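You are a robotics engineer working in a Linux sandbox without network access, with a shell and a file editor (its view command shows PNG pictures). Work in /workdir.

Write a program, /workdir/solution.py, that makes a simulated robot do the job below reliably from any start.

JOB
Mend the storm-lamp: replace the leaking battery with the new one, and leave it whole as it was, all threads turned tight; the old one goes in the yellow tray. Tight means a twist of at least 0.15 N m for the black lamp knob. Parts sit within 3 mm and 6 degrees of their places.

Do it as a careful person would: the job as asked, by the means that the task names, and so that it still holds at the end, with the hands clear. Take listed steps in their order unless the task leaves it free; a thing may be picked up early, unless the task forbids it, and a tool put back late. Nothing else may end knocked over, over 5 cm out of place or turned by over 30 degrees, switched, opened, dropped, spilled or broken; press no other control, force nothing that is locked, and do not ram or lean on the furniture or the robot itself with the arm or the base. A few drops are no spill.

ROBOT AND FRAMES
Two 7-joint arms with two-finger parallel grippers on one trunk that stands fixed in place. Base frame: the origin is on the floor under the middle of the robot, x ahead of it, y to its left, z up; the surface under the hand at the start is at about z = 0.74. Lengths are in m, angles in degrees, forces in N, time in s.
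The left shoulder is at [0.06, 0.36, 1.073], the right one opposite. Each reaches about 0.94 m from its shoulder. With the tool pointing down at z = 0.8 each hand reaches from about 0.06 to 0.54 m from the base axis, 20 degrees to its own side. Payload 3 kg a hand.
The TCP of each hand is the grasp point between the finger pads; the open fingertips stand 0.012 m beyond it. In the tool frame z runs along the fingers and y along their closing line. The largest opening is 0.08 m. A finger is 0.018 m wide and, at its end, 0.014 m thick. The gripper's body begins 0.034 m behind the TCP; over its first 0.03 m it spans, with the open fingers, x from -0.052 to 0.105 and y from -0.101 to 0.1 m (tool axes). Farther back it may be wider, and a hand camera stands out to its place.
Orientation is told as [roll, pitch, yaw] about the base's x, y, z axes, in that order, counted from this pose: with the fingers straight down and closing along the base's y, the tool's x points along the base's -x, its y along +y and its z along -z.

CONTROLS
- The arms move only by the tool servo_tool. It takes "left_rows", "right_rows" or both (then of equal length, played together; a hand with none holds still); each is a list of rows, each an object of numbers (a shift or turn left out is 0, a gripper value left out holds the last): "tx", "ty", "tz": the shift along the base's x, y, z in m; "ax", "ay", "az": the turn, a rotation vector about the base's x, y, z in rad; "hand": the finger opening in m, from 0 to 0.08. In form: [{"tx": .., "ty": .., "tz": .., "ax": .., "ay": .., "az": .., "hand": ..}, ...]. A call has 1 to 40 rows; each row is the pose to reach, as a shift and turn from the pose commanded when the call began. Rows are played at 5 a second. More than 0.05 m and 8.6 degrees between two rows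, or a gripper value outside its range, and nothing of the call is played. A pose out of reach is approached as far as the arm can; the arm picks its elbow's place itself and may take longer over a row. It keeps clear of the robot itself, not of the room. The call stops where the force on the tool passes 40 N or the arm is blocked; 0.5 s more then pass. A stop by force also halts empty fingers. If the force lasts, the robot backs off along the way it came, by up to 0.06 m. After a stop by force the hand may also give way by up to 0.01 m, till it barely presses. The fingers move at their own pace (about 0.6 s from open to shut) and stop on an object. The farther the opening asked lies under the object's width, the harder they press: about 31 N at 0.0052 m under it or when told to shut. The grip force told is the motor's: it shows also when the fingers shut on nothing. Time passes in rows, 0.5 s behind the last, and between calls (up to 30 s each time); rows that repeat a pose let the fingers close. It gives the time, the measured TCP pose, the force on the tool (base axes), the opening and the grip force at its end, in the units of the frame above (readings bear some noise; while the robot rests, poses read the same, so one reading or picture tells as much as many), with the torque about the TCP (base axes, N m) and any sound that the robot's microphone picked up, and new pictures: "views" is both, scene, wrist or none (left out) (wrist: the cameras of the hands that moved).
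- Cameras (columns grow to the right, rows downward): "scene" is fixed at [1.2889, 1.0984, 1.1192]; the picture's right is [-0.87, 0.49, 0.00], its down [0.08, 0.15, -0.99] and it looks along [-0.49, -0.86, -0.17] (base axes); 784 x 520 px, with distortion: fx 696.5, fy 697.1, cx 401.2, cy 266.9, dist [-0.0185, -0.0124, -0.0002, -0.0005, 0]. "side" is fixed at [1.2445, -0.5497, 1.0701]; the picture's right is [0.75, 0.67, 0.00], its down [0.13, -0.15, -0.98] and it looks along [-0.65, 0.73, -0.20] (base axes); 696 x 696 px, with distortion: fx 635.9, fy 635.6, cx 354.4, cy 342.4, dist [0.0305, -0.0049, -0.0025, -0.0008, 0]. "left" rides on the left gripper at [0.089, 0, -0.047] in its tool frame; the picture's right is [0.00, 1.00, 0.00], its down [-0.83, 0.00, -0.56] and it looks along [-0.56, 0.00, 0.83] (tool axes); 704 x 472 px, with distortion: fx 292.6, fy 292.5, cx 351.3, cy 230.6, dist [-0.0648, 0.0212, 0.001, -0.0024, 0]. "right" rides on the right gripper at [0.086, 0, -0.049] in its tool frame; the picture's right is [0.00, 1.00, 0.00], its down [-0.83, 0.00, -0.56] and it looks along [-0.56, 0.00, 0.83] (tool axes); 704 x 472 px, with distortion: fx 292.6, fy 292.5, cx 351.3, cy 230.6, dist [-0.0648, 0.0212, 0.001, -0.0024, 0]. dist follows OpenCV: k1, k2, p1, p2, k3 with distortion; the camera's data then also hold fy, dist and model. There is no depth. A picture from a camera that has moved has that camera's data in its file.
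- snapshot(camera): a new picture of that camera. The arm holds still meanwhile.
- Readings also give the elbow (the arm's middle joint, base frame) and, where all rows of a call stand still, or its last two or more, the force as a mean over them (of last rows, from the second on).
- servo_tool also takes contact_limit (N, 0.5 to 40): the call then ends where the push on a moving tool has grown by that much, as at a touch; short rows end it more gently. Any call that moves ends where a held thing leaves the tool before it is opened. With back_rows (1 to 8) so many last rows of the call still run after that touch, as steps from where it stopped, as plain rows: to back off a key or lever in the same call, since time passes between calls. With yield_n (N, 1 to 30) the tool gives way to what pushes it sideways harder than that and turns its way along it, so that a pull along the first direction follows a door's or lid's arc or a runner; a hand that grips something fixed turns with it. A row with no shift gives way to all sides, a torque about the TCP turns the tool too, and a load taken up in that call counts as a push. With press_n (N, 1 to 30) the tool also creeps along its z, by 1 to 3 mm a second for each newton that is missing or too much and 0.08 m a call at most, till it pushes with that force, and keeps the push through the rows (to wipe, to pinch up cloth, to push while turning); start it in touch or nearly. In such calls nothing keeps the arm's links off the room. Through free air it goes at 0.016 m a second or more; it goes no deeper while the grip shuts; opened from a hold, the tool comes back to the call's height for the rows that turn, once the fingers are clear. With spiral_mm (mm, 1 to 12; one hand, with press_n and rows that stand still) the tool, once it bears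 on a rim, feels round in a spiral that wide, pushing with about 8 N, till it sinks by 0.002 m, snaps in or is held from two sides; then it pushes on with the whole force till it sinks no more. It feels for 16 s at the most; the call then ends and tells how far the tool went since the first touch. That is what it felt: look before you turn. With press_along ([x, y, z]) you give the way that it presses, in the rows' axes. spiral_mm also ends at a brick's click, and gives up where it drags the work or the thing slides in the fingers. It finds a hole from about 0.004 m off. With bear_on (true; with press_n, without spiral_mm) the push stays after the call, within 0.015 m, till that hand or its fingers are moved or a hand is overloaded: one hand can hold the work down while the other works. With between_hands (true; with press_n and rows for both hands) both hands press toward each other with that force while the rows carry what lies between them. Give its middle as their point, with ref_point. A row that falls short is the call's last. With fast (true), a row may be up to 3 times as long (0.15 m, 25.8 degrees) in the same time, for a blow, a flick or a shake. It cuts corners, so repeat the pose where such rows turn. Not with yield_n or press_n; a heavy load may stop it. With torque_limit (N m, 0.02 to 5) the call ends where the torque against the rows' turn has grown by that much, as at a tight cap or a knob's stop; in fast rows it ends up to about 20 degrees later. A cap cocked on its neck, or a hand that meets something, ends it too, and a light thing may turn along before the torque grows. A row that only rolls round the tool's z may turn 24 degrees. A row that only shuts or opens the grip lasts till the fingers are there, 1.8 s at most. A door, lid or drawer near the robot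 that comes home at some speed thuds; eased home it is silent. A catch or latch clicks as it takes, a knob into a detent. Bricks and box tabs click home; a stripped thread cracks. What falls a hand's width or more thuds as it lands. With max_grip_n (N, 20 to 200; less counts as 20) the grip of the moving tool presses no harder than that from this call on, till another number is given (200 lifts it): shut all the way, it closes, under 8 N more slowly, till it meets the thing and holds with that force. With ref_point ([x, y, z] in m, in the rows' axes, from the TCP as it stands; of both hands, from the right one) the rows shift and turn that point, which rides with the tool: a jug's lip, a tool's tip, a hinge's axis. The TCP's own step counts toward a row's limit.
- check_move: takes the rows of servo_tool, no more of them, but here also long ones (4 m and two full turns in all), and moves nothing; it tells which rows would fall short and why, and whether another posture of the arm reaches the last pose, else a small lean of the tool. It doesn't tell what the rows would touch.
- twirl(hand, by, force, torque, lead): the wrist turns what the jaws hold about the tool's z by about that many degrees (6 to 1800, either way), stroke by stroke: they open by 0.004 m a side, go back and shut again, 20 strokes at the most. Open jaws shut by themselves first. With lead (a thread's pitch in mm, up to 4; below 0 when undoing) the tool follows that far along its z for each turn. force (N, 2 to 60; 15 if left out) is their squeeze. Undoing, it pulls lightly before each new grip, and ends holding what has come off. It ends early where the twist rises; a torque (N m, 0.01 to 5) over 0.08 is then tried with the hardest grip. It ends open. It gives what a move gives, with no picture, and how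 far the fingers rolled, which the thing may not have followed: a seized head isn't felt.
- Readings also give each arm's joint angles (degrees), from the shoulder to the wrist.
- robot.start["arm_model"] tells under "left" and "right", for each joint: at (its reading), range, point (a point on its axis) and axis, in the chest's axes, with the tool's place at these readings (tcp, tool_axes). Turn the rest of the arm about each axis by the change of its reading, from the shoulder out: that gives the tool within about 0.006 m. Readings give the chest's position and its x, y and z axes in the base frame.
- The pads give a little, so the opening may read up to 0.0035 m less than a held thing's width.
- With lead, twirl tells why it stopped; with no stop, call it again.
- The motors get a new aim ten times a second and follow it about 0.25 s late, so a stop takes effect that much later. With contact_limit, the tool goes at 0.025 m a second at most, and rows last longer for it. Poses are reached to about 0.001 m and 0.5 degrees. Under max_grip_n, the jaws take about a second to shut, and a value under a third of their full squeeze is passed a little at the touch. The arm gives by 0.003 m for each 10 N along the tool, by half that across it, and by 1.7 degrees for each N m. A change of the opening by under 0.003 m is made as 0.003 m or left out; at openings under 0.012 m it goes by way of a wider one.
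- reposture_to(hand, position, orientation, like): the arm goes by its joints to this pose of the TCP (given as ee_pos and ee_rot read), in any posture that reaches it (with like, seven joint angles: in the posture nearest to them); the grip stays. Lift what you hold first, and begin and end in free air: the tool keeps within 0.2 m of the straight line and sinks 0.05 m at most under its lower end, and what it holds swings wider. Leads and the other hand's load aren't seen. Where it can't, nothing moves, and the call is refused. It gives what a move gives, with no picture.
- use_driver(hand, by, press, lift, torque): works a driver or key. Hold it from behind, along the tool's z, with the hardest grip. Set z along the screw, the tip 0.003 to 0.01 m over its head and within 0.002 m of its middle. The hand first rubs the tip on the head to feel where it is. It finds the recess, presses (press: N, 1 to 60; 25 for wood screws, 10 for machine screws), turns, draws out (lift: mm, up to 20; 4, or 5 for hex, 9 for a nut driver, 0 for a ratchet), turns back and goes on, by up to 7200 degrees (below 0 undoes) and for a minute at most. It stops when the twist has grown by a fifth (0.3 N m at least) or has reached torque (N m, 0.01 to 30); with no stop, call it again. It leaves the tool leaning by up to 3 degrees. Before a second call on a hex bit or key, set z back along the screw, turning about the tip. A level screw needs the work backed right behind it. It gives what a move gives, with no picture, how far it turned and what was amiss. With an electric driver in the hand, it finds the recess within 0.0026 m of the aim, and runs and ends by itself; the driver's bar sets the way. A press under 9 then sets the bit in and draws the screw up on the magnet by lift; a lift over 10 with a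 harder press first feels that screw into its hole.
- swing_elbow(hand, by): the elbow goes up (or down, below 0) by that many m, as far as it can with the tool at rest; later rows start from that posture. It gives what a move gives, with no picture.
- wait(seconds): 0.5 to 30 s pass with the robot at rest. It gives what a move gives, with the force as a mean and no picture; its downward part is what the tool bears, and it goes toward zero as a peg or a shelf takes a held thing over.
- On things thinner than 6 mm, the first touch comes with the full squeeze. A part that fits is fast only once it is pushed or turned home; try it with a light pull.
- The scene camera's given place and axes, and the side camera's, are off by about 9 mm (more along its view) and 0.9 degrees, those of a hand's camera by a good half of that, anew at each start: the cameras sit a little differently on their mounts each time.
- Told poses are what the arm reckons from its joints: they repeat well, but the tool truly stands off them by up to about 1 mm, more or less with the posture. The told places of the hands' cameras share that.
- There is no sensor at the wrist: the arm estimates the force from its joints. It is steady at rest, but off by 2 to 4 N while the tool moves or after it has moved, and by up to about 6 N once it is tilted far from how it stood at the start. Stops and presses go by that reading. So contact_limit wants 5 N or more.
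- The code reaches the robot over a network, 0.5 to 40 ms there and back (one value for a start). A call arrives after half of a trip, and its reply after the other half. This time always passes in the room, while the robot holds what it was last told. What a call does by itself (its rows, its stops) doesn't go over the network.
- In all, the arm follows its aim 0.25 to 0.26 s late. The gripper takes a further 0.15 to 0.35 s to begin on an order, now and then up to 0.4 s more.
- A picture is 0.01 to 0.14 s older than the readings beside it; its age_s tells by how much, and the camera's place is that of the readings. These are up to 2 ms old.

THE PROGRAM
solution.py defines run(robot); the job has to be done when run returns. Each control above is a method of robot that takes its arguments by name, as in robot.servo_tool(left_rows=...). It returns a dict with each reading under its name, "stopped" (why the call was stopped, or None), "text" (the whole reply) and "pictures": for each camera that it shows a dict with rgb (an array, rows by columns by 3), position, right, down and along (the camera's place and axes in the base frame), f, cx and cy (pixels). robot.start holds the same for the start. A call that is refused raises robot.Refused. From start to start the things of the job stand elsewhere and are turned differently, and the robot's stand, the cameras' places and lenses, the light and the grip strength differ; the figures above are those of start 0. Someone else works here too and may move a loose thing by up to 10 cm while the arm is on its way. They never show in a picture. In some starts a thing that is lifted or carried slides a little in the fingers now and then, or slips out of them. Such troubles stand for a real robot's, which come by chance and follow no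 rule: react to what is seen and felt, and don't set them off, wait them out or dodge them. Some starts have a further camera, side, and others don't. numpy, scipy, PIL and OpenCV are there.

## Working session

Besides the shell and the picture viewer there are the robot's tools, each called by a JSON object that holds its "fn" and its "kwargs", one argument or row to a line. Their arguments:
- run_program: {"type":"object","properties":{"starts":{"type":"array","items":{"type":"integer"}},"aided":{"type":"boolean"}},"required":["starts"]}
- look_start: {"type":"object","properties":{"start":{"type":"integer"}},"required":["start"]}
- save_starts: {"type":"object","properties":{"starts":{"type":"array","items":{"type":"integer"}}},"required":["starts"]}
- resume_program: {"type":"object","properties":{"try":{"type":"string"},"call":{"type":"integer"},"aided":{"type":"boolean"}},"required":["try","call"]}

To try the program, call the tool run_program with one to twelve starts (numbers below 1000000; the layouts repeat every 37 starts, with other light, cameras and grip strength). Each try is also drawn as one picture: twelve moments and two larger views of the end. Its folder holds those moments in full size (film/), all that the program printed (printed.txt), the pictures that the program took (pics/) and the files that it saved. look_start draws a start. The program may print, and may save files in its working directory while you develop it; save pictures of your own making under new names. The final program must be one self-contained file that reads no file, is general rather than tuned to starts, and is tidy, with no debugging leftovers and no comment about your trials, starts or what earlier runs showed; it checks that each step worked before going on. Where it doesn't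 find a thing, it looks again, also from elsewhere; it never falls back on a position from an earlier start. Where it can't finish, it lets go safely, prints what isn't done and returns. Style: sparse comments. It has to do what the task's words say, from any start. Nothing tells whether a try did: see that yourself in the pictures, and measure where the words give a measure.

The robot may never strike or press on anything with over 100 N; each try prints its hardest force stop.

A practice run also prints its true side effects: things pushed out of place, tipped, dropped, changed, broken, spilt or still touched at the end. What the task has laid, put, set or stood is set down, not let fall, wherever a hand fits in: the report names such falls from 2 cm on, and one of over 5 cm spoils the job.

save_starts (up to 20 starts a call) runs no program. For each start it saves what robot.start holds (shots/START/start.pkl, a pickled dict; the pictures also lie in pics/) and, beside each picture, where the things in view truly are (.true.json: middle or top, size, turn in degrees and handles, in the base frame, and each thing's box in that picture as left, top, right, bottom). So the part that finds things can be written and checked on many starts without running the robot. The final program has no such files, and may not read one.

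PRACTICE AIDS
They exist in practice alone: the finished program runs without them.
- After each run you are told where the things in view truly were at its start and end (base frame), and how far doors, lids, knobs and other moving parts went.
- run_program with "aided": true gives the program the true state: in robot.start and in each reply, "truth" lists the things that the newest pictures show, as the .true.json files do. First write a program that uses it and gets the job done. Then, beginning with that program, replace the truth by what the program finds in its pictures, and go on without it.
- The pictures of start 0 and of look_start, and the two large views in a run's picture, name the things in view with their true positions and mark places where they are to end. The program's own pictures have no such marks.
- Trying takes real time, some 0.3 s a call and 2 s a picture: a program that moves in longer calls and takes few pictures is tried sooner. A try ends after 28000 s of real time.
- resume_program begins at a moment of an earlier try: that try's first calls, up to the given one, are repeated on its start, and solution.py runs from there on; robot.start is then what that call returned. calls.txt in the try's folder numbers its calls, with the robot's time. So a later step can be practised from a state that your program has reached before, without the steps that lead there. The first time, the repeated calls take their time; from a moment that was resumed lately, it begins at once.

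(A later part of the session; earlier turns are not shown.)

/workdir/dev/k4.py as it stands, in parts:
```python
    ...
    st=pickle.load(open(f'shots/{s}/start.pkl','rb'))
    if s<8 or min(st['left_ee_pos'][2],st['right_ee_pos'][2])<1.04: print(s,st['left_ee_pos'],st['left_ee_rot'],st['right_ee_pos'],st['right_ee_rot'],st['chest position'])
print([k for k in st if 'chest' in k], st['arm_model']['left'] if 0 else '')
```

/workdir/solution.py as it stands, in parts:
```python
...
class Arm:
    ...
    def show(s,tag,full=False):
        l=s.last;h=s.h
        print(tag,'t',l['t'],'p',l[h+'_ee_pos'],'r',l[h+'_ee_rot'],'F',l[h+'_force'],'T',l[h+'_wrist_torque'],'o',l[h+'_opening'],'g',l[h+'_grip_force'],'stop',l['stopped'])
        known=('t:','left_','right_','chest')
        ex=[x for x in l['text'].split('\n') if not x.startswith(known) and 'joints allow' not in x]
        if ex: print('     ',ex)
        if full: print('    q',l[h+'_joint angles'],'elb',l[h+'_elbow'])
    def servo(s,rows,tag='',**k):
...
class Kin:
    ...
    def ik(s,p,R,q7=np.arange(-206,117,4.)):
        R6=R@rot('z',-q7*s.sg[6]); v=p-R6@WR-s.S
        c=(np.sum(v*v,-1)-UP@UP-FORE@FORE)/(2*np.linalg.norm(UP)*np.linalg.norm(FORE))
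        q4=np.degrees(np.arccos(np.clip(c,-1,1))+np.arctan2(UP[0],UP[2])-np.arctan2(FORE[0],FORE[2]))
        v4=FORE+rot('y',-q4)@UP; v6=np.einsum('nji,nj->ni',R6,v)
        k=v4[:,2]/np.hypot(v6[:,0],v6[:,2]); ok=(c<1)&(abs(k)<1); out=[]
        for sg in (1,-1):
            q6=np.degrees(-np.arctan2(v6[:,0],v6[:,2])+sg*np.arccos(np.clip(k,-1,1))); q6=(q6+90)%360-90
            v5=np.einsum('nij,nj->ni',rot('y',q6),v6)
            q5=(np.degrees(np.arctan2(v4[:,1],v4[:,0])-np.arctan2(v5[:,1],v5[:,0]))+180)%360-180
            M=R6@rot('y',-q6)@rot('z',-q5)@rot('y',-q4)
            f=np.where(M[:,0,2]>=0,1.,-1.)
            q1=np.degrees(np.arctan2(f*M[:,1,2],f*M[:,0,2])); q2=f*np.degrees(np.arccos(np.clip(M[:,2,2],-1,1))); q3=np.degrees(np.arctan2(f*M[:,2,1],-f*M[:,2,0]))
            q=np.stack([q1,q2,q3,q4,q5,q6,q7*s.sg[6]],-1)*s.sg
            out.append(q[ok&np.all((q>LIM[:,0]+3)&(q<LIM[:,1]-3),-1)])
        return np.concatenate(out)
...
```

```bash
mkdir -p /workdir/src && cd /workdir
cat > src/10_geometry.py <<'EOF'
"""Mend the storm-lamp: strip it, swap the battery, rebuild it and tighten the knob."""
import itertools

import cv2
import numpy as np
from scipy import ndimage
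from scipy.spatial.transform import Rotation

TABLE = 0.74
UP = np.array([0.0, 0.0, 1.0])
DOWN = np.diag([-1.0, 1.0, -1.0])


class Trouble(Exception):
    """A step could not be done."""


class Dropped(Trouble):
    """The held thing has left the fingers."""


# ---------------------------------------------------------------- geometry

def rot(axis, degrees):
    angle = np.radians(np.asarray(degrees, float))
    i, j = {"x": (1, 2), "y": (2, 0), "z": (0, 1)}[axis]
    R = np.zeros(angle.shape + (3, 3))
    R[..., 3 - i - j, 3 - i - j] = 1
    R[..., i, i] = R[..., j, j] = np.cos(angle)
    R[..., j, i] = np.sin(angle)
    R[..., i, j] = -np.sin(angle)
    return R


def rotvec(R):
    return Rotation.from_matrix(R).as_rotvec()


def rotmat(vector):
    return Rotation.from_rotvec(vector).as_matrix()


def pose(position=(0, 0, 0), R=None):
    T = np.eye(4)
    T[:3, 3] = position
    if R is not None:
        T[:3, :3] = R
    return T


def inverse(T):
    return np.linalg.inv(T)


def apply(T, points):
    return points @ T[:3, :3].T + T[:3, 3]


def shifted(T, by):
    return pose(T[:3, 3] + by, T[:3, :3])


def raised(T, by):
    return shifted(T, by * UP)


def turned(T, degrees):
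    return pose(T[:3, 3], rot("z", degrees) @ T[:3, :3])


def upright(x, y, yaw=0.0, z=TABLE):
    return pose((x, y, z), rot("z", yaw))


def tool(yaw, lean=0.0):
    """Tool orientation; with a positive lean the camera is on the hand's upper side."""
    return rot("z", yaw) @ rot("y", lean) @ DOWN


def heading(T):
    return np.degrees(np.arctan2(-T[0, 1], T[1, 1]))


def tilt(T):
    return np.degrees(np.arccos(np.clip(T[2, 2], -1, 1)))


def wrap(degrees):
    return (degrees + 180) % 360 - 180


def norm(v):
    return np.sqrt(np.sum(np.square(v), -1))


def unit(v):
    return v / np.maximum(norm(v), 1e-12)[..., None]


def apart(A, B):
    return norm(A[:3, 3] - B[:3, 3])


def between(A, B, step, degrees, turn=None):
    """Poses from A (left out) to B; turn chooses the way round about the vertical."""
    if turn is None:
        turn = wrap(heading(B) - heading(A))
    swing = rotvec(rot("z", -turn) @ B[:3, :3] @ A[:3, :3].T)
    count = int(np.ceil(max(apart(A, B) / step, (abs(turn) + np.degrees(norm(swing))) / degrees, 1e-9)))
    return [pose(A[:3, 3] + t * (B[:3, 3] - A[:3, 3]), rot("z", t * turn) @ rotmat(t * swing) @ A[:3, :3])
            for t in np.arange(1, count + 1) / count]


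def circle(count):
    angle = np.arange(count) * 2 * np.pi / count
    return np.stack([np.cos(angle), np.sin(angle), 0 * angle], -1)


def extrude(across, along):
    return np.hypot(np.maximum(across, 0), np.maximum(along, 0)) + np.minimum(np.maximum(across, along), 0)

EOF
cat > src/30_arm.py <<'EOF'

# ---------------------------------------------------------------- arms

UPPER_ARM = np.array([0.0825, 0, 0.316])
FOREARM = np.array([-0.0825, 0, 0.384])
WRIST = np.array([-0.088, 0, 0.207])
LIMITS = np.array([[-164, 164], [-99, 99], [-164, 164], [28, 170], [-164, 164], [-33, 155], [-209, 119]], float)

# Collision spheres (x, y, z, radius): on the upper arm, at the elbow, on the forearm, at the wrist, on the hand.
LINK_SPHERES = [np.array(s, float) for s in (
    [(0, 0, 0.2, 0.065), (0.03, 0, 0.26, 0.07)],
    [(0, -0.055, 0, 0.062), (0, 0.055, 0, 0.062), (-0.045, 0, 0.04, 0.07)],
    [(0, 0, -0.3, 0.065), (0, 0, -0.25, 0.063), (0, 0, -0.2, 0.055), (0, 0.04, -0.17, 0.04),
     (0, 0.065, -0.125, 0.035), (0, 0.08, -0.08, 0.035), (0, 0.075, -0.04, 0.045), (0, 0.07, 0, 0.058),
     (0, 0, 0, 0.058)],
    [(-0.045, 0, 0, 0.055), (-0.088, 0, -0.02, 0.055), (-0.088, 0, 0.04, 0.05), (-0.088, 0, 0.08, 0.058)])]
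HAND_SPHERES = np.array(
    [(0, y, z, 0.028) for y in (-0.076, -0.04, 0, 0.04, 0.076) for z in (-0.06, -0.082)]
    + [(0.096, 0, -0.065, 0.021), (0.06, 0, -0.08, 0.012), (-0.038, 0, -0.063, 0.022), (-0.038, 0, -0.085, 0.022)])


class Kinematics:
    def __init__(self, side, chest):
        left = side == "left"
        self.shoulder = np.asarray(chest) + [0.06, 0.36 if left else -0.36, 0]
        self.signs = np.array([-1, 1, -1, 1, -1, 1, -1.0]) if left else np.ones(7)

    def chain(self, q):
        """The links' orientations, and the places of elbow, wrist and TCP."""
        q = q * self.signs
        F = list(itertools.accumulate((rot(axis, q[..., i]) for i, axis in enumerate("zyzyzyz")), np.matmul))
        elbow = self.shoulder + F[2] @ UPPER_ARM
        wrist = elbow + F[3] @ FOREARM
        return F, elbow, wrist, wrist + F[5] @ WRIST

    def solve(self, T, step=5.0):
        """All postures that reach T, sampled along the last joint."""
        q7 = np.arange(LIMITS[6, 0] + 6, LIMITS[6, 1] - 5, step) * self.signs[6]
        R6 = T[:3, :3] @ rot("z", -q7)
        v = T[:3, 3] - R6 @ WRIST - self.shoulder
        bend = (np.sum(v * v, -1) - UPPER_ARM @ UPPER_ARM - FOREARM @ FOREARM) / (2 * norm(UPPER_ARM) * norm(FOREARM))
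        q4 = np.degrees(np.arccos(np.clip(bend, -1, 1)) + np.arctan2(UPPER_ARM[0], UPPER_ARM[2])
                        - np.arctan2(FOREARM[0], FOREARM[2]))
        v4 = FOREARM + rot("y", -q4) @ UPPER_ARM
        v6 = np.einsum("nji,nj->ni", R6, v)
        ratio = v4[:, 2] / np.hypot(v6[:, 0], v6[:, 2])
        found = []
        for branch in (1, -1):
            q6 = np.degrees(branch * np.arccos(np.clip(ratio, -1, 1)) - np.arctan2(v6[:, 0], v6[:, 2]))
            q6 = (q6 + 90) % 360 - 90
            v5 = np.einsum("nij,nj->ni", rot("y", q6), v6)
            q5 = wrap(np.degrees(np.arctan2(v4[:, 1], v4[:, 0]) - np.arctan2(v5[:, 1], v5[:, 0])))
            M = R6 @ rot("y", -q6) @ rot("z", -q5) @ rot("y", -q4)
            flip = np.where(M[:, 0, 2] >= 0, 1.0, -1.0)
            q1 = np.degrees(np.arctan2(flip * M[:, 1, 2], flip * M[:, 0, 2]))
            q2 = flip * np.degrees(np.arccos(np.clip(M[:, 2, 2], -1, 1)))
            q3 = np.degrees(np.arctan2(flip * M[:, 2, 1], -flip * M[:, 2, 0]))
            q = np.stack([q1, q2, q3, q4, q5, q6, q7], -1) * self.signs
            found.append(q[(bend < 1) & (abs(ratio) < 1) & (self.slack(q) > 5)])
        return np.concatenate(found)

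    def follow(self, q, T):
        """Where the servo, which moves the joints as little as it can, takes postures q; and which get there."""
        for _ in range(3):
            F, elbow, wrist, tcp = self.chain(q)
            axes = np.stack([F[i][..., 1 if i % 2 else 2] for i in range(7)], 1) * self.signs[:, None]
            pivots = np.stack([self.shoulder + 0 * tcp] * 3 + [elbow, wrist, wrist, tcp], 1)
            J = np.concatenate([np.cross(axes, tcp[:, None] - pivots), axes], -1)
            miss = np.hstack([T[:3, 3] - tcp, rotvec(T[:3, :3] @ F[6].swapaxes(1, 2))])
            q = q + np.degrees(J @ np.linalg.solve(J.swapaxes(1, 2) @ J + 1e-6 * np.eye(6), miss[..., None]))[..., 0]
        return q, norm(miss) < 0.002

    @staticmethod
    def slack(q):
        return np.minimum(q - LIMITS[:, 0], LIMITS[:, 1] - q).min(-1)

    def spheres(self, q):
        F, elbow, wrist, _ = self.chain(q)
        links = zip((self.shoulder, elbow, wrist, wrist), F[2:6], LINK_SPHERES)
        centres = [np.expand_dims(origin, -2) + s[:, :3] @ R.swapaxes(-1, -2) for origin, R, s in links]
        return np.concatenate(centres, -2), np.concatenate(LINK_SPHERES)[:, 3]


class Arm:
    LEAST_GAP = 0.004

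    def __init__(self, robot, side, world):
        self.robot, self.side, self.world = robot, side, world
        self.kin = Kinematics(side, robot.start["chest position"])
        self.outward = 1 if side == "left" else -1
        self.mount = np.eye(4)
        self.held = None
        self.read(robot.start)

    def read(self, reply):
        R = Rotation.from_euler("xyz", reply[self.side + "_ee_rot"], degrees=True).as_matrix() @ DOWN
        self.pose = pose(reply[self.side + "_ee_pos"], R)
        self.q = np.array(reply[self.side + "_joint angles"], float)
        self.opening = reply[self.side + "_opening"]
        self.force = np.array(reply[self.side + "_force"])
        self.torque = np.array(reply[self.side + "_wrist_torque"])
        if self.held:
            self.held.pose = self.pose @ self.in_hand
            if self.opening < self.held_width - 0.006:
                body, self.held = self.held, None
                raise Dropped(f"the {body.name} slipped out of the fingers")
        return reply["stopped"]

    # ---- clearance

    def hand_spheres(self, opening=None):
        half = (self.opening if opening is None else opening) / 2
        fingers = [(0, side * (half + y), z, r) for side in (1, -1)
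                   for y, z, r in ((0.007, 0.002, 0.011), (0.012, -0.018, 0.016))]
        spheres = np.vstack([HAND_SPHERES, fingers])
        if self.held:
            load = apply(self.in_hand, self.held.skin)
            spheres = np.vstack([spheres, np.column_stack([load, np.full(len(load), 0.003)])])
        return spheres

    def hand_gap(self, T, skip=(), opening=None):
        spheres = self.hand_spheres(opening)
        return np.min(self.world.distance(apply(T, spheres[:, :3]), skip) - spheres[:, 3])

    def link_gap(self, q):
        centres, radii = self.kin.spheres(q)
        return np.min(self.world.distance(centres) - radii, -1) - 0.005

    def risk(self, q, hand_gap, least=LEAST_GAP):
        """How poor postures q are: near things, near a joint's limit or with a low elbow."""
        gap = np.minimum(self.link_gap(q), hand_gap)
        slack = self.kin.slack(q)
        cost = (np.exp(-np.maximum(gap, -0.05) / 0.012) + 0.6 * np.exp(-np.maximum(slack, 0) / 7)
                + 6 * np.maximum(1.3 - self.kin.chain(q)[1][..., 2], 0) ** 2)
        return np.where((gap > least) & (slack > 4), cost, np.inf)

    def rate(self, line, skip=(), opening=None):
        """The postures at line[0], and for each its worst risk as the servo runs along the line."""
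        if not len(self.kin.solve(line[-1], 10)):
            return np.zeros((0, 7)), np.zeros(0)
        start = q = self.kin.solve(line[0])
        worst = self.risk(q, self.hand_gap(line[0], opening=opening))
        for A, B in zip(line, line[1:]):
            for T in between(A, B, 0.04, 25):
                fine = np.isfinite(worst)
                start, q, worst = start[fine], q[fine], worst[fine]
                if len(q):
                    q, reached = self.kin.follow(q, T)
                    worst = np.maximum(worst, np.where(reached, self.risk(q, self.hand_gap(T, skip, opening)), np.inf))
        fine = np.isfinite(worst)
        return start[fine], worst[fine]

    def cost(self, line, skip=(), opening=None):
        return self.rate(line, skip, opening)[1].min(initial=np.inf)

    # ---- moves through free air

    def corridors(self, goal):
        """Candidate tool paths to the goal, the plainest first."""
        start, shortest = self.pose, wrap(heading(goal) - heading(self.pose))
        top = max(start[2, 3], goal[2, 3])
        across = unit(np.cross(UP, goal[:3, 3] - start[:3, 3] + 1e-6))
        detours = sorted(itertools.product((0, 0.03, 0.07, 0.12, 0.18, 0.25, 0.32), (0, 0.05, 0.12), (0, 0.12, -0.12)),
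                         key=lambda d: d[0] + 1.5 * d[1] + abs(d[2]))
        for rise, pull, swerve in detours:
            if rise and top + rise > 1.25:
                continue
            a, b = (shifted(T, (top + rise - T[2, 3]) * UP + swerve * across
                            + pull * unit((self.kin.shoulder - T[:3, 3]) * [1, 1, 0])) for T in (start, goal))
            for turn in (shortest, shortest - np.copysign(360, shortest)):
                path = between(start, a, 0.035, 12) + between(a, b, 0.035, 12, turn) + between(b, goal, 0.035, 12)
                yield path, 0.3 * (rise + pull + abs(swerve))

    def thread(self, path, ends, end_risk, least):
        """The cheapest run of postures along a tool path that ends in one of the given postures."""
        gaps = []
        for T in path[:-1]:
            gaps.append(self.hand_gap(T))
            if gaps[-1] <= least:
                return np.inf, None
        layers, total, worst = [(self.q[None], None)], np.zeros(1), np.zeros(1)
        for i, T in enumerate(path):
            last = i == len(path) - 1
            q = ends if last else self.kin.solve(T)
            if not len(q):
                return np.inf, None
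            risk = end_risk if last else self.risk(q, gaps[i], least)
            before = layers[-1][0]
            jump = (np.abs(q[:, None] - before) * [0.15, 1, 0.15, 1, 0.7, 1, 1]).max(-1)
            jump += 200 * norm(self.kin.chain(q)[1][:, None] - self.kin.chain(before)[1])
            cost = total + np.where(jump < 45, (jump / 60) ** 2, np.inf)
            link = cost.argmin(1)
            total, worst = cost.min(1) + risk * (12 if last else 1), np.maximum(worst[link], risk)
            if not np.isfinite(total).any():
                return np.inf, None
            layers.append((q, link))
        index = total.argmin()
        score, postures = worst[index], []
        for q, link in layers[:0:-1]:
            postures.insert(0, q[index])
            index = link[index]
        return score, postures

    def passable(self, a, b, gap):
        """Whether the joints may go straight from posture a to b."""
        t = np.linspace(0, 1, 3 + int(np.abs(b - a).max() / 4))[:, None]
        q = a + t * (b - a)
        F, _, _, tcp = self.kin.chain(q)
        spheres = self.hand_spheres()
        centres = tcp[:, None] + spheres[:, :3] @ F[6].swapaxes(1, 2)
        sway = norm(F[6][:, 2] - (F[6][0, 2] + t * (F[6][-1, 2] - F[6][0, 2]))).max()
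        stray = norm(tcp - (tcp[0] + t * (tcp[-1] - tcp[0]))).max()
        return (stray < 0.04 and (sway < 0.1 or not self.held)
                and min(np.min(self.world.distance(centres) - spheres[:, 3]), self.link_gap(q).min()) > gap)

    def travel(self, line, skip=(), opening=None):
        """Go to line[0], in a posture from which the servo can run along the rest of the line."""
        ends, end_risk = self.rate(line, skip, opening)
        if not len(ends):
            raise Trouble(f"the {self.side} arm can't reach {line[-1][:3, 3].round(2)}")
        gap_now = min(self.hand_gap(self.pose), self.link_gap(self.q))
        good = max(end_risk.min(), np.exp(-max(gap_now, 0) / 0.012)) + 0.12
        best = (np.inf, None, None)
        for tried, (path, extra) in enumerate(self.corridors(line[0])):
            score, postures = self.thread(path, ends, end_risk, min(self.LEAST_GAP, gap_now - 0.003))
            if score + extra < best[0]:
                best = (score + extra, path, postures)
            if best[0] < good + extra + 0.005 * tried:
                break
        _, path, postures = best
        if path is None:
            raise Trouble(f"the {self.side} arm finds no clear way to {line[0][:3, 3].round(2)}")
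        gaps = [gap_now] + [min(self.hand_gap(T), self.link_gap(q)) for T, q in zip(path, postures)]
        done = 0
        while done < len(path):
            reach = next((k for k in range(len(path), done + 1, -1)
                          if self.passable(self.q, postures[k - 1], min(0.035, min(gaps[done:k + 1]) - 0.004))), done + 1)
            self.reposture(path[reach - 1], postures[reach - 1])
            done = reach

    def reposture(self, T, q):
        angles = Rotation.from_matrix(T[:3, :3] @ DOWN).as_euler("xyz", degrees=True)
        try:
            stopped = self.read(self.robot.reposture_to(hand=self.side, position=T[:3, 3].tolist(),
                                                        orientation=angles.tolist(), like=q.tolist()))
        except self.robot.Refused:
            stopped = self.glide(T)
        if apart(self.pose, T) > 0.012:
            raise Trouble(f"the {self.side} arm was held up on its way ({stopped})")

    def rest(self):
        self.travel([pose((0.42, 0.44 * self.outward, 1.2), tool(0))])

    # ---- straight moves

    def servo(self, rows, **options):
        return self.read(self.robot.servo_tool(**{self.side + "_rows": rows}, **options))

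    def glide(self, target, step=0.025, **options):
        rows = [np.r_[T[:3, 3] - self.pose[:3, 3], rotvec(T[:3, :3] @ self.pose[:3, :3].T)]
                for T in between(self.pose, target, max(step, apart(self.pose, target) / 39), 8)]
        return self.servo([dict(zip(("tx", "ty", "tz", "ax", "ay", "az"), row.tolist())) for row in rows], **options)

    def set_fingers(self, opening, **options):
        self.servo([{"hand": float(np.clip(opening, 0, 0.08))}] * 2, **options)

EOF
```

```text
(no output)
```

```bash
cd /workdir && cat > src/20_model.py <<'EOF'

# ---------------------------------------------------------------- the things on the table

# Solids of each thing, in its own frame (origin in the middle of its foot):
# (radius, bottom, top) for a cylinder, (half length, half width, bottom, top) for a box.
BATTERY = [(0.013, 0.020, 0, 0.034)]
SOLIDS = {
    "base": [(0.059, 0, 0.032), (0.003, 0, 0.182)],
    "housing": [(0.055, 0, 0.044), (0.012, 0, 0.100)],
    "globe": [(0.029, 0, 0.075)],
    "hood": [(0.047, 0, 0.010), (0.030, 0, 0.016), (0.015, 0, 0.035)],
    "knob": [(0.014, 0, 0.025)],
    "old battery": BATTERY,
    "new battery": BATTERY,
    "tray": [(0.060, 0.045, 0, 0.022)],
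    "leaflet": [],
}
LEAFLET_HALF_WIDTH = 0.21
LEAFLET_SECTION = np.array([(0.0965, 0), (-0.0965, 0), (-0.056, 0.265)])


class Body:
    def __init__(self, name, T):
        self.name, self.pose, self.solids = name, T, SOLIDS[name]
        skin = [np.zeros((0, 3))]
        for *half, low, high in self.solids:
            ring = circle(int(6 + 220 * half[0])) * half[0] if len(half) == 1 else np.array(
                [(x * half[0], y * half[1], 0) for x in (-1, 0, 1) for y in (-1, -0.33, 0.33, 1)])
            skin += [ring + z * UP for z in np.linspace(low, high, 2 + int((high - low) / 0.04))]
            skin.append(ring[::2] / 2 + low * UP)
        self.skin = np.vstack(skin)

    @property
    def xy(self):
        return self.pose[:2, 3]

    def distance(self, points):
        p = (points - self.pose[:3, 3]) @ self.pose[:3, :3]
        x, y, z = p[..., 0], p[..., 1], p[..., 2]
        if self.name == "leaflet":
            q, edges, inside = p[..., 1:], [], True
            for a, b in zip(LEAFLET_SECTION * [-1, 1], np.roll(LEAFLET_SECTION, -1, 0) * [-1, 1]):
                e, d = b - a, q - a
                edges.append(norm(d - np.clip(d @ e / (e @ e), 0, 1)[..., None] * e))
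                inside = inside & (e[0] * d[..., 1] > e[1] * d[..., 0])
            return extrude(np.where(inside, -1, 1) * np.min(edges, 0), abs(x) - LEAFLET_HALF_WIDTH)
        return np.min([extrude(np.hypot(x, y) - half[0] if len(half) == 1 else extrude(abs(x) - half[0], abs(y) - half[1]),
                               abs(z - (low + high) / 2) - (high - low) / 2) for *half, low, high in self.solids], 0)


class World:
    def __init__(self):
        self.bodies = {}
        self.carried = None
        self.floor = TABLE + 0.29

    def distance(self, points, skip=()):
        """Distance from the points to the nearest obstacle that is not named in skip."""
        found = [np.full(points.shape[:-1], 1.0)]
        if "table" not in skip:
            found.append(points[..., 2] - self.floor)
        found += [b.distance(points) for b in self.bodies.values() if b.name not in skip and b.name != self.carried]
        return np.min(found, 0)

EOF
cat > dev/h_survey.py <<'EOF'

import pickle
def run(robot):
    world=World(); arms={s:Arm(robot,s,world) for s in ('left','right')}
    truth={t['name']:t for t in robot.start['truth']}
    shots=[]
    def snap(arm,tag):
        r=robot.snapshot(camera=arm.side); pic=dict(r['pictures'][arm.side])
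        truth.update({t['name']:t for t in r['truth']})
        shots.append(dict(tag=tag,side=arm.side,pic=pic,T=arm.pose.copy(),opening=arm.opening))
    for s,p in robot.start['pictures'].items():
        shots.append(dict(tag='start',side=s,pic=dict(p),T=arms[s].pose.copy() if s in arms else None,opening=0.08))
    for a in arms.values():
        a.glide(raised(a.pose,max(0.002,1.15-a.pose[2,3])),0.045)
    first=sorted(arms.values(),key=lambda a:abs(a.pose[1,3]))
    first[1].rest()
    for a in first:
        o=a.outward
        for T in (pose((0.66,0.1*o,1.17),tool(-20*o,5)),pose((0.70,0.42*o,1.17),tool(-40*o,15))):
            a.travel([T]); snap(a,'survey')
        a.rest(); snap(a,'rest')
    c=truth['storm lamp base']['centre']; world.floor=TABLE
    world.bodies['base']=Body('base',upright(c[0],c[1]))
    for n,z in (('housing',.026),('globe',.068),('hood',.136),('knob',.171)): world.bodies[n]=Body(n,upright(c[0],c[1],0,TABLE+z))
    lf=truth['storm lamp leaflet']; world.bodies['leaflet']=Body('leaflet',upright(*lf['centre'][:2],lf['yaw']))
    a=arms['left' if c[1]>-0.03 else 'right']; o=a.outward
    for yaw,lean,dz,dx in ((90*o,38,0.07,0.0),(60*o,15,0.09,0.04),(-30*o,0,0.05,0),(-120*o,0,0.05,0),(-200*o,10,0.08,-0.03),(60*o,0,0.04,0)):
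        R=tool(yaw,lean); T=pose(np.array([c[0],c[1],0.936+dz])-dx*rot('z',yaw)[:,0],R)
        try: a.travel([T]); snap(a,'calib')
        except Trouble as e: print('skip',yaw,lean,e)
    a.rest()
    pickle.dump(dict(shots=shots,truth=truth),open('shots.pkl','wb'))
EOF
cat > build.sh <<'EOF'
#!/bin/sh
cd /workdir; cat src/*.py "$@" > solution.py
EOF
chmod +x build.sh; ./build.sh dev/h_survey.py; python -c "
import sys; sys.path.insert(0,'.')
from solution import *
b=Body('leaflet',upright(0.5,0,90))
print(b.distance(np.array([[0.6,0,0.74],[0.444,0,1.015],[0.5,0,0.8],[0.556,0,1.005],[0.5,0.25,0.8]])))"
```

```text
[ 0.0035      0.01       -0.0537127   0.09707371  0.04      ]
```

{"fn": "run_program", "kwargs": {
  "starts": [5,7],
  "aided": true
}}

```text
start 5: the program ran to its end; ended at 49 s after 34 calls; force stops 0; side effects: none; picture: runs/018_start5/film.png
truly, at the start (base frame, m): storm lamp base middle [0.816, 0.254, 0.831], turned 101.0 degrees; new battery middle [0.845, 0.403, 0.762], turned -138.0 degrees; red lamp housing middle [0.816, 0.254, 0.816], turned 101.0 degrees; frosted lamp globe middle [0.816, 0.254, 0.845], turned 101.0 degrees; red lamp hood middle [0.816, 0.254, 0.893], turned 101.0 degrees; black lamp knob middle [0.816, 0.254, 0.923], turned 101.0 degrees; scrap top [0.829, -0.077, 0.744], turned 98.0 degrees; storm lamp leaflet middle [0.615, 0.325, 0.873], turned 87.0 degrees; small orange t-shirt middle [0.638, -0.146, 0.773], its own corners (two of the hem, then the upper outer ends) [[0.703, -0.14, 0.741], [0.655, -0.144, 0.741], [0.605, -0.046, 0.741], [0.692, -0.219, 0.741]], the middle of its top edge [0.558, -0.133, 0.742], 19% lying open
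truly, at the end (base frame, m): storm lamp base middle [0.816, 0.254, 0.831], turned 101.0 degrees; new battery middle [0.845, 0.403, 0.762], turned -138.0 degrees; red lamp housing middle [0.816, 0.254, 0.816], turned 101.0 degrees; frosted lamp globe middle [0.816, 0.254, 0.845], turned 101.0 degrees; red lamp hood middle [0.816, 0.254, 0.893], turned 101.0 degrees; black lamp knob middle [0.816, 0.254, 0.923], turned 101.0 degrees; scrap top [0.829, -0.077, 0.744], turned 98.0 degrees; storm lamp leaflet middle [0.615, 0.325, 0.873], turned 87.0 degrees

start 7: the program crashed; ended at 21 s after 18 calls; force stops 0; side effects: none; picture: runs/018_start7/film.png
truly, at the start (base frame, m): storm lamp base middle [0.691, -0.134, 0.831], turned -57.0 degrees; new battery middle [0.818, -0.343, 0.757], turned 2.0 degrees; red lamp housing middle [0.691, -0.134, 0.816], turned -57.0 degrees; frosted lamp globe middle [0.691, -0.134, 0.845], turned -57.0 degrees; red lamp hood middle [0.691, -0.134, 0.893], turned -57.0 degrees; black lamp knob middle [0.691, -0.134, 0.923], turned -57.0 degrees; scrap top [0.759, 0.115, 0.744], turned -100.0 degrees; battery board middle [0.761, -0.499, 0.744], turned -51.0 degrees
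truly, at the end (base frame, m): storm lamp base middle [0.691, -0.134, 0.831], turned -57.0 degrees; new battery middle [0.818, -0.343, 0.757], turned 2.0 degrees; red lamp housing middle [0.691, -0.134, 0.816], turned -57.0 degrees; frosted lamp globe middle [0.691, -0.134, 0.845], turned -57.0 degrees; red lamp hood middle [0.691, -0.134, 0.893], turned -57.0 degrees; black lamp knob middle [0.691, -0.134, 0.923], turned -57.0 degrees; scrap top [0.759, 0.115, 0.744], turned -100.0 degrees
Traceback (most recent call last):
  File "solution.py", line 476, in run
    lf=truth['storm lamp leaflet']; world.bodies['leaflet']=Body('leaflet',upright(*lf['centre'][:2],lf['yaw']))
       ~~~~~^^^^^^^^^^^^^^^^^^^^^^
KeyError: 'storm lamp leaflet'
```

```bash
cd /workdir && cat > dev/sm.py <<'EOF'
import sys,cv2,numpy as np,pickle
# out cols scale rundir [indices]
out=sys.argv[1]; cols=int(sys.argv[2]); scale=float(sys.argv[3]); S=pickle.load(open(sys.argv[4]+'/shots.pkl','rb'))['shots']
idx=[int(i) for i in sys.argv[5:]] or range(len(S)); ims=[]
for i in idx:
    im=cv2.resize(np.ascontiguousarray(S[i]['pic']['rgb'][...,::-1]),(int(704*scale),int(472*scale)),interpolation=cv2.INTER_AREA)
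    cv2.putText(im,f"{i} {S[i]['tag']} {S[i]['side']}",(3,14),0,0.5,(0,255,0),1); ims.append(im)
while len(ims)%cols: ims.append(np.zeros_like(ims[0]))
cv2.imwrite(out,np.vstack([np.hstack(ims[i:i+cols]) for i in range(0,len(ims),cols)]))
EOF
python dev/sm.py dev/m.png 4 0.62 runs/018_start5; cat runs/018_start5/printed.txt; cat runs/018_start5/calls.txt | cut -c1-130
```

```text
1 1.0 s servo_tool
2 1.7 s servo_tool
3 3.7 s reposture_to
4 5.8 s reposture_to
5 5.9 s snapshot
6 8.6 s reposture_to
7 8.6 s snapshot
8 11.0 s reposture_to
9 12.7 s reposture_to
10 12.7 s snapshot
11 15.6 s reposture_to
12 16.9 s reposture_to
13 16.9 s snapshot
14 18.9 s reposture_to
15 18.9 s snapshot
16 22.1 s reposture_to
17 23.1 s reposture_to
18 23.2 s snapshot
19 26.1 s reposture_to
20 27.7 s reposture_to
21 27.7 s snapshot
22 29.1 s reposture_to
23 29.1 s snapshot
24 32.0 s reposture_to
25 32.0 s snapshot
26 34.9 s reposture_to
27 34.9 s snapshot
28 37.3 s reposture_to
29 37.4 s snapshot
30 43.0 s reposture_to
31 44.5 s reposture_to
32 44.5 s snapshot
33 46.5 s reposture_to
34 48.5 s reposture_to
```

View /workdir/dev/m.png

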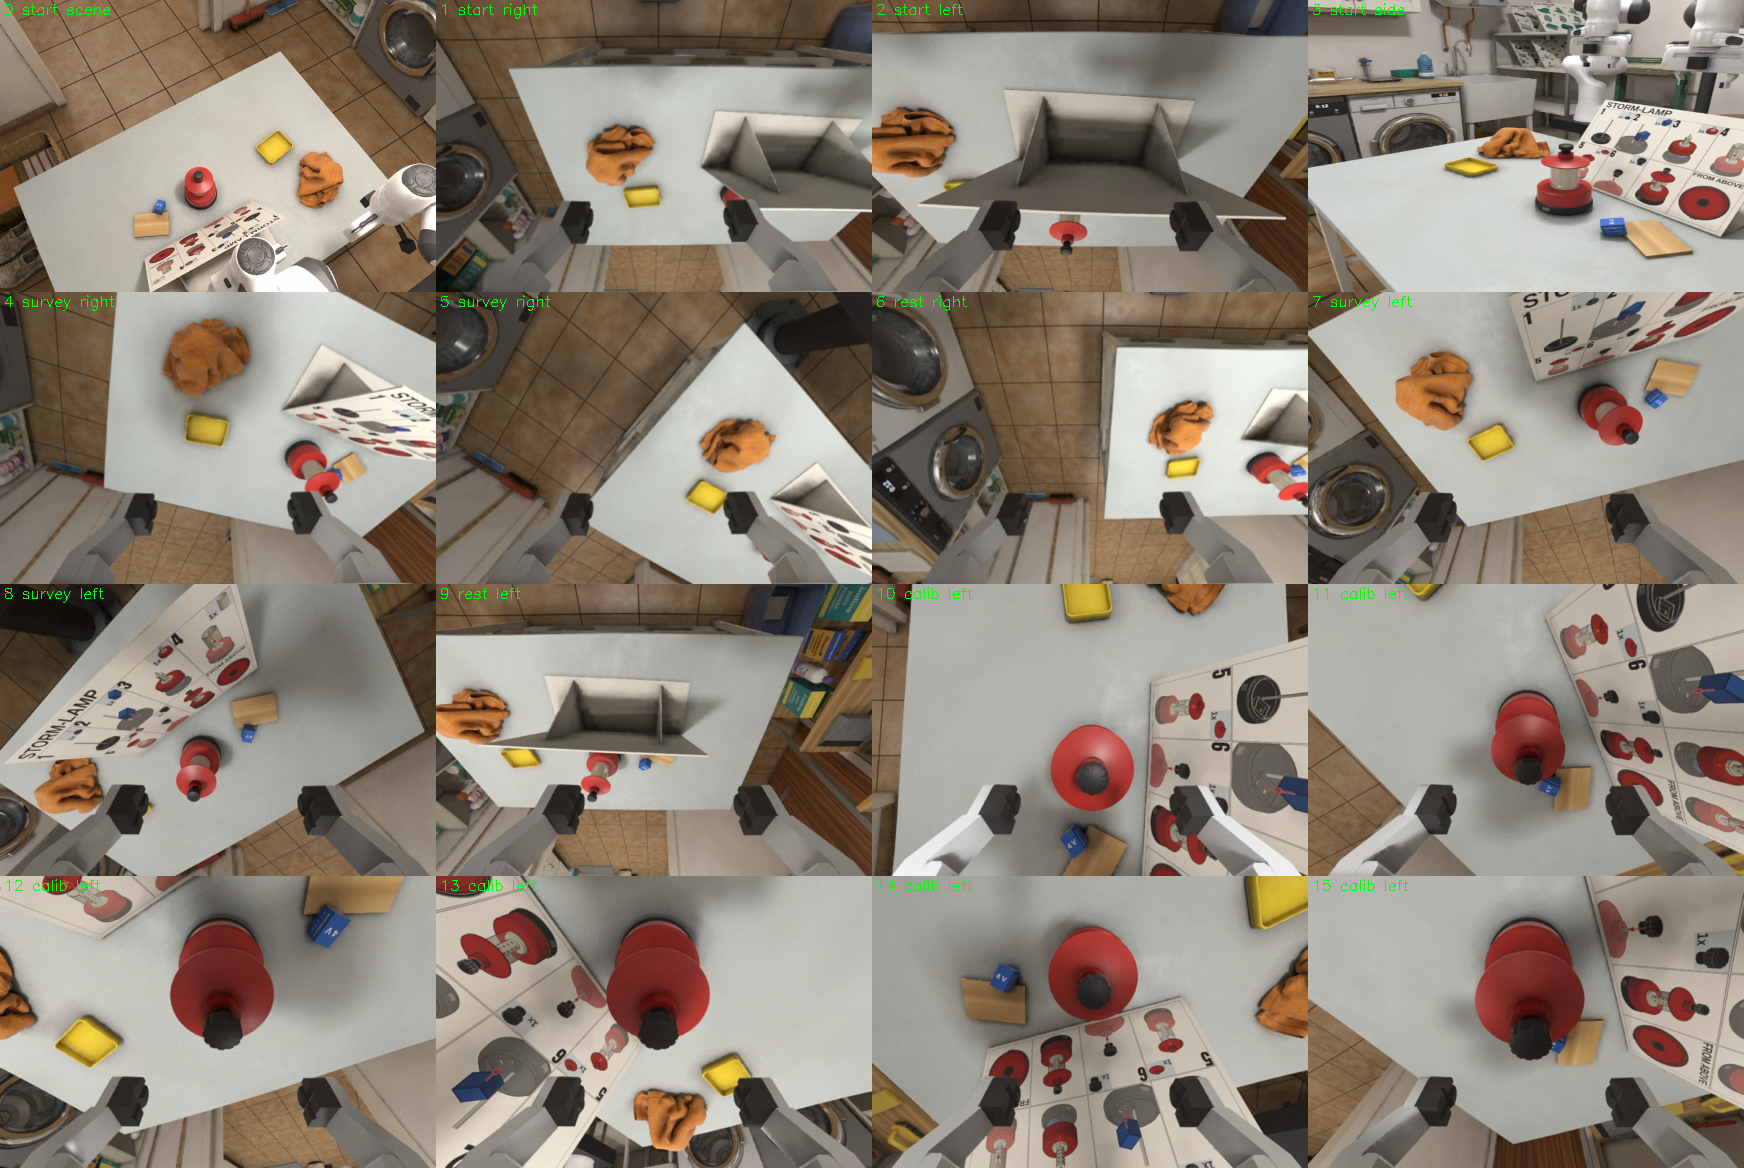

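```bash
cd /workdir && python - <<'EOF'
s=open('dev/h_survey.py').read()
s=s.replace("lf=truth['storm lamp leaflet']; world.bodies['leaflet']=Body('leaflet',upright(*lf['centre'][:2],lf['yaw']))","lf=truth.get('storm lamp leaflet',dict(centre=[c[0]+0.27,c[1]],yaw=-90)); world.bodies['leaflet']=Body('leaflet',upright(*lf['centre'][:2],lf['yaw']))")
s=s.replace("    a.rest()\n    pickle","    pickle")
open('dev/h_survey.py','w').write(s)
EOF
./build.sh dev/h_survey.py
```

```text
(no output)
```

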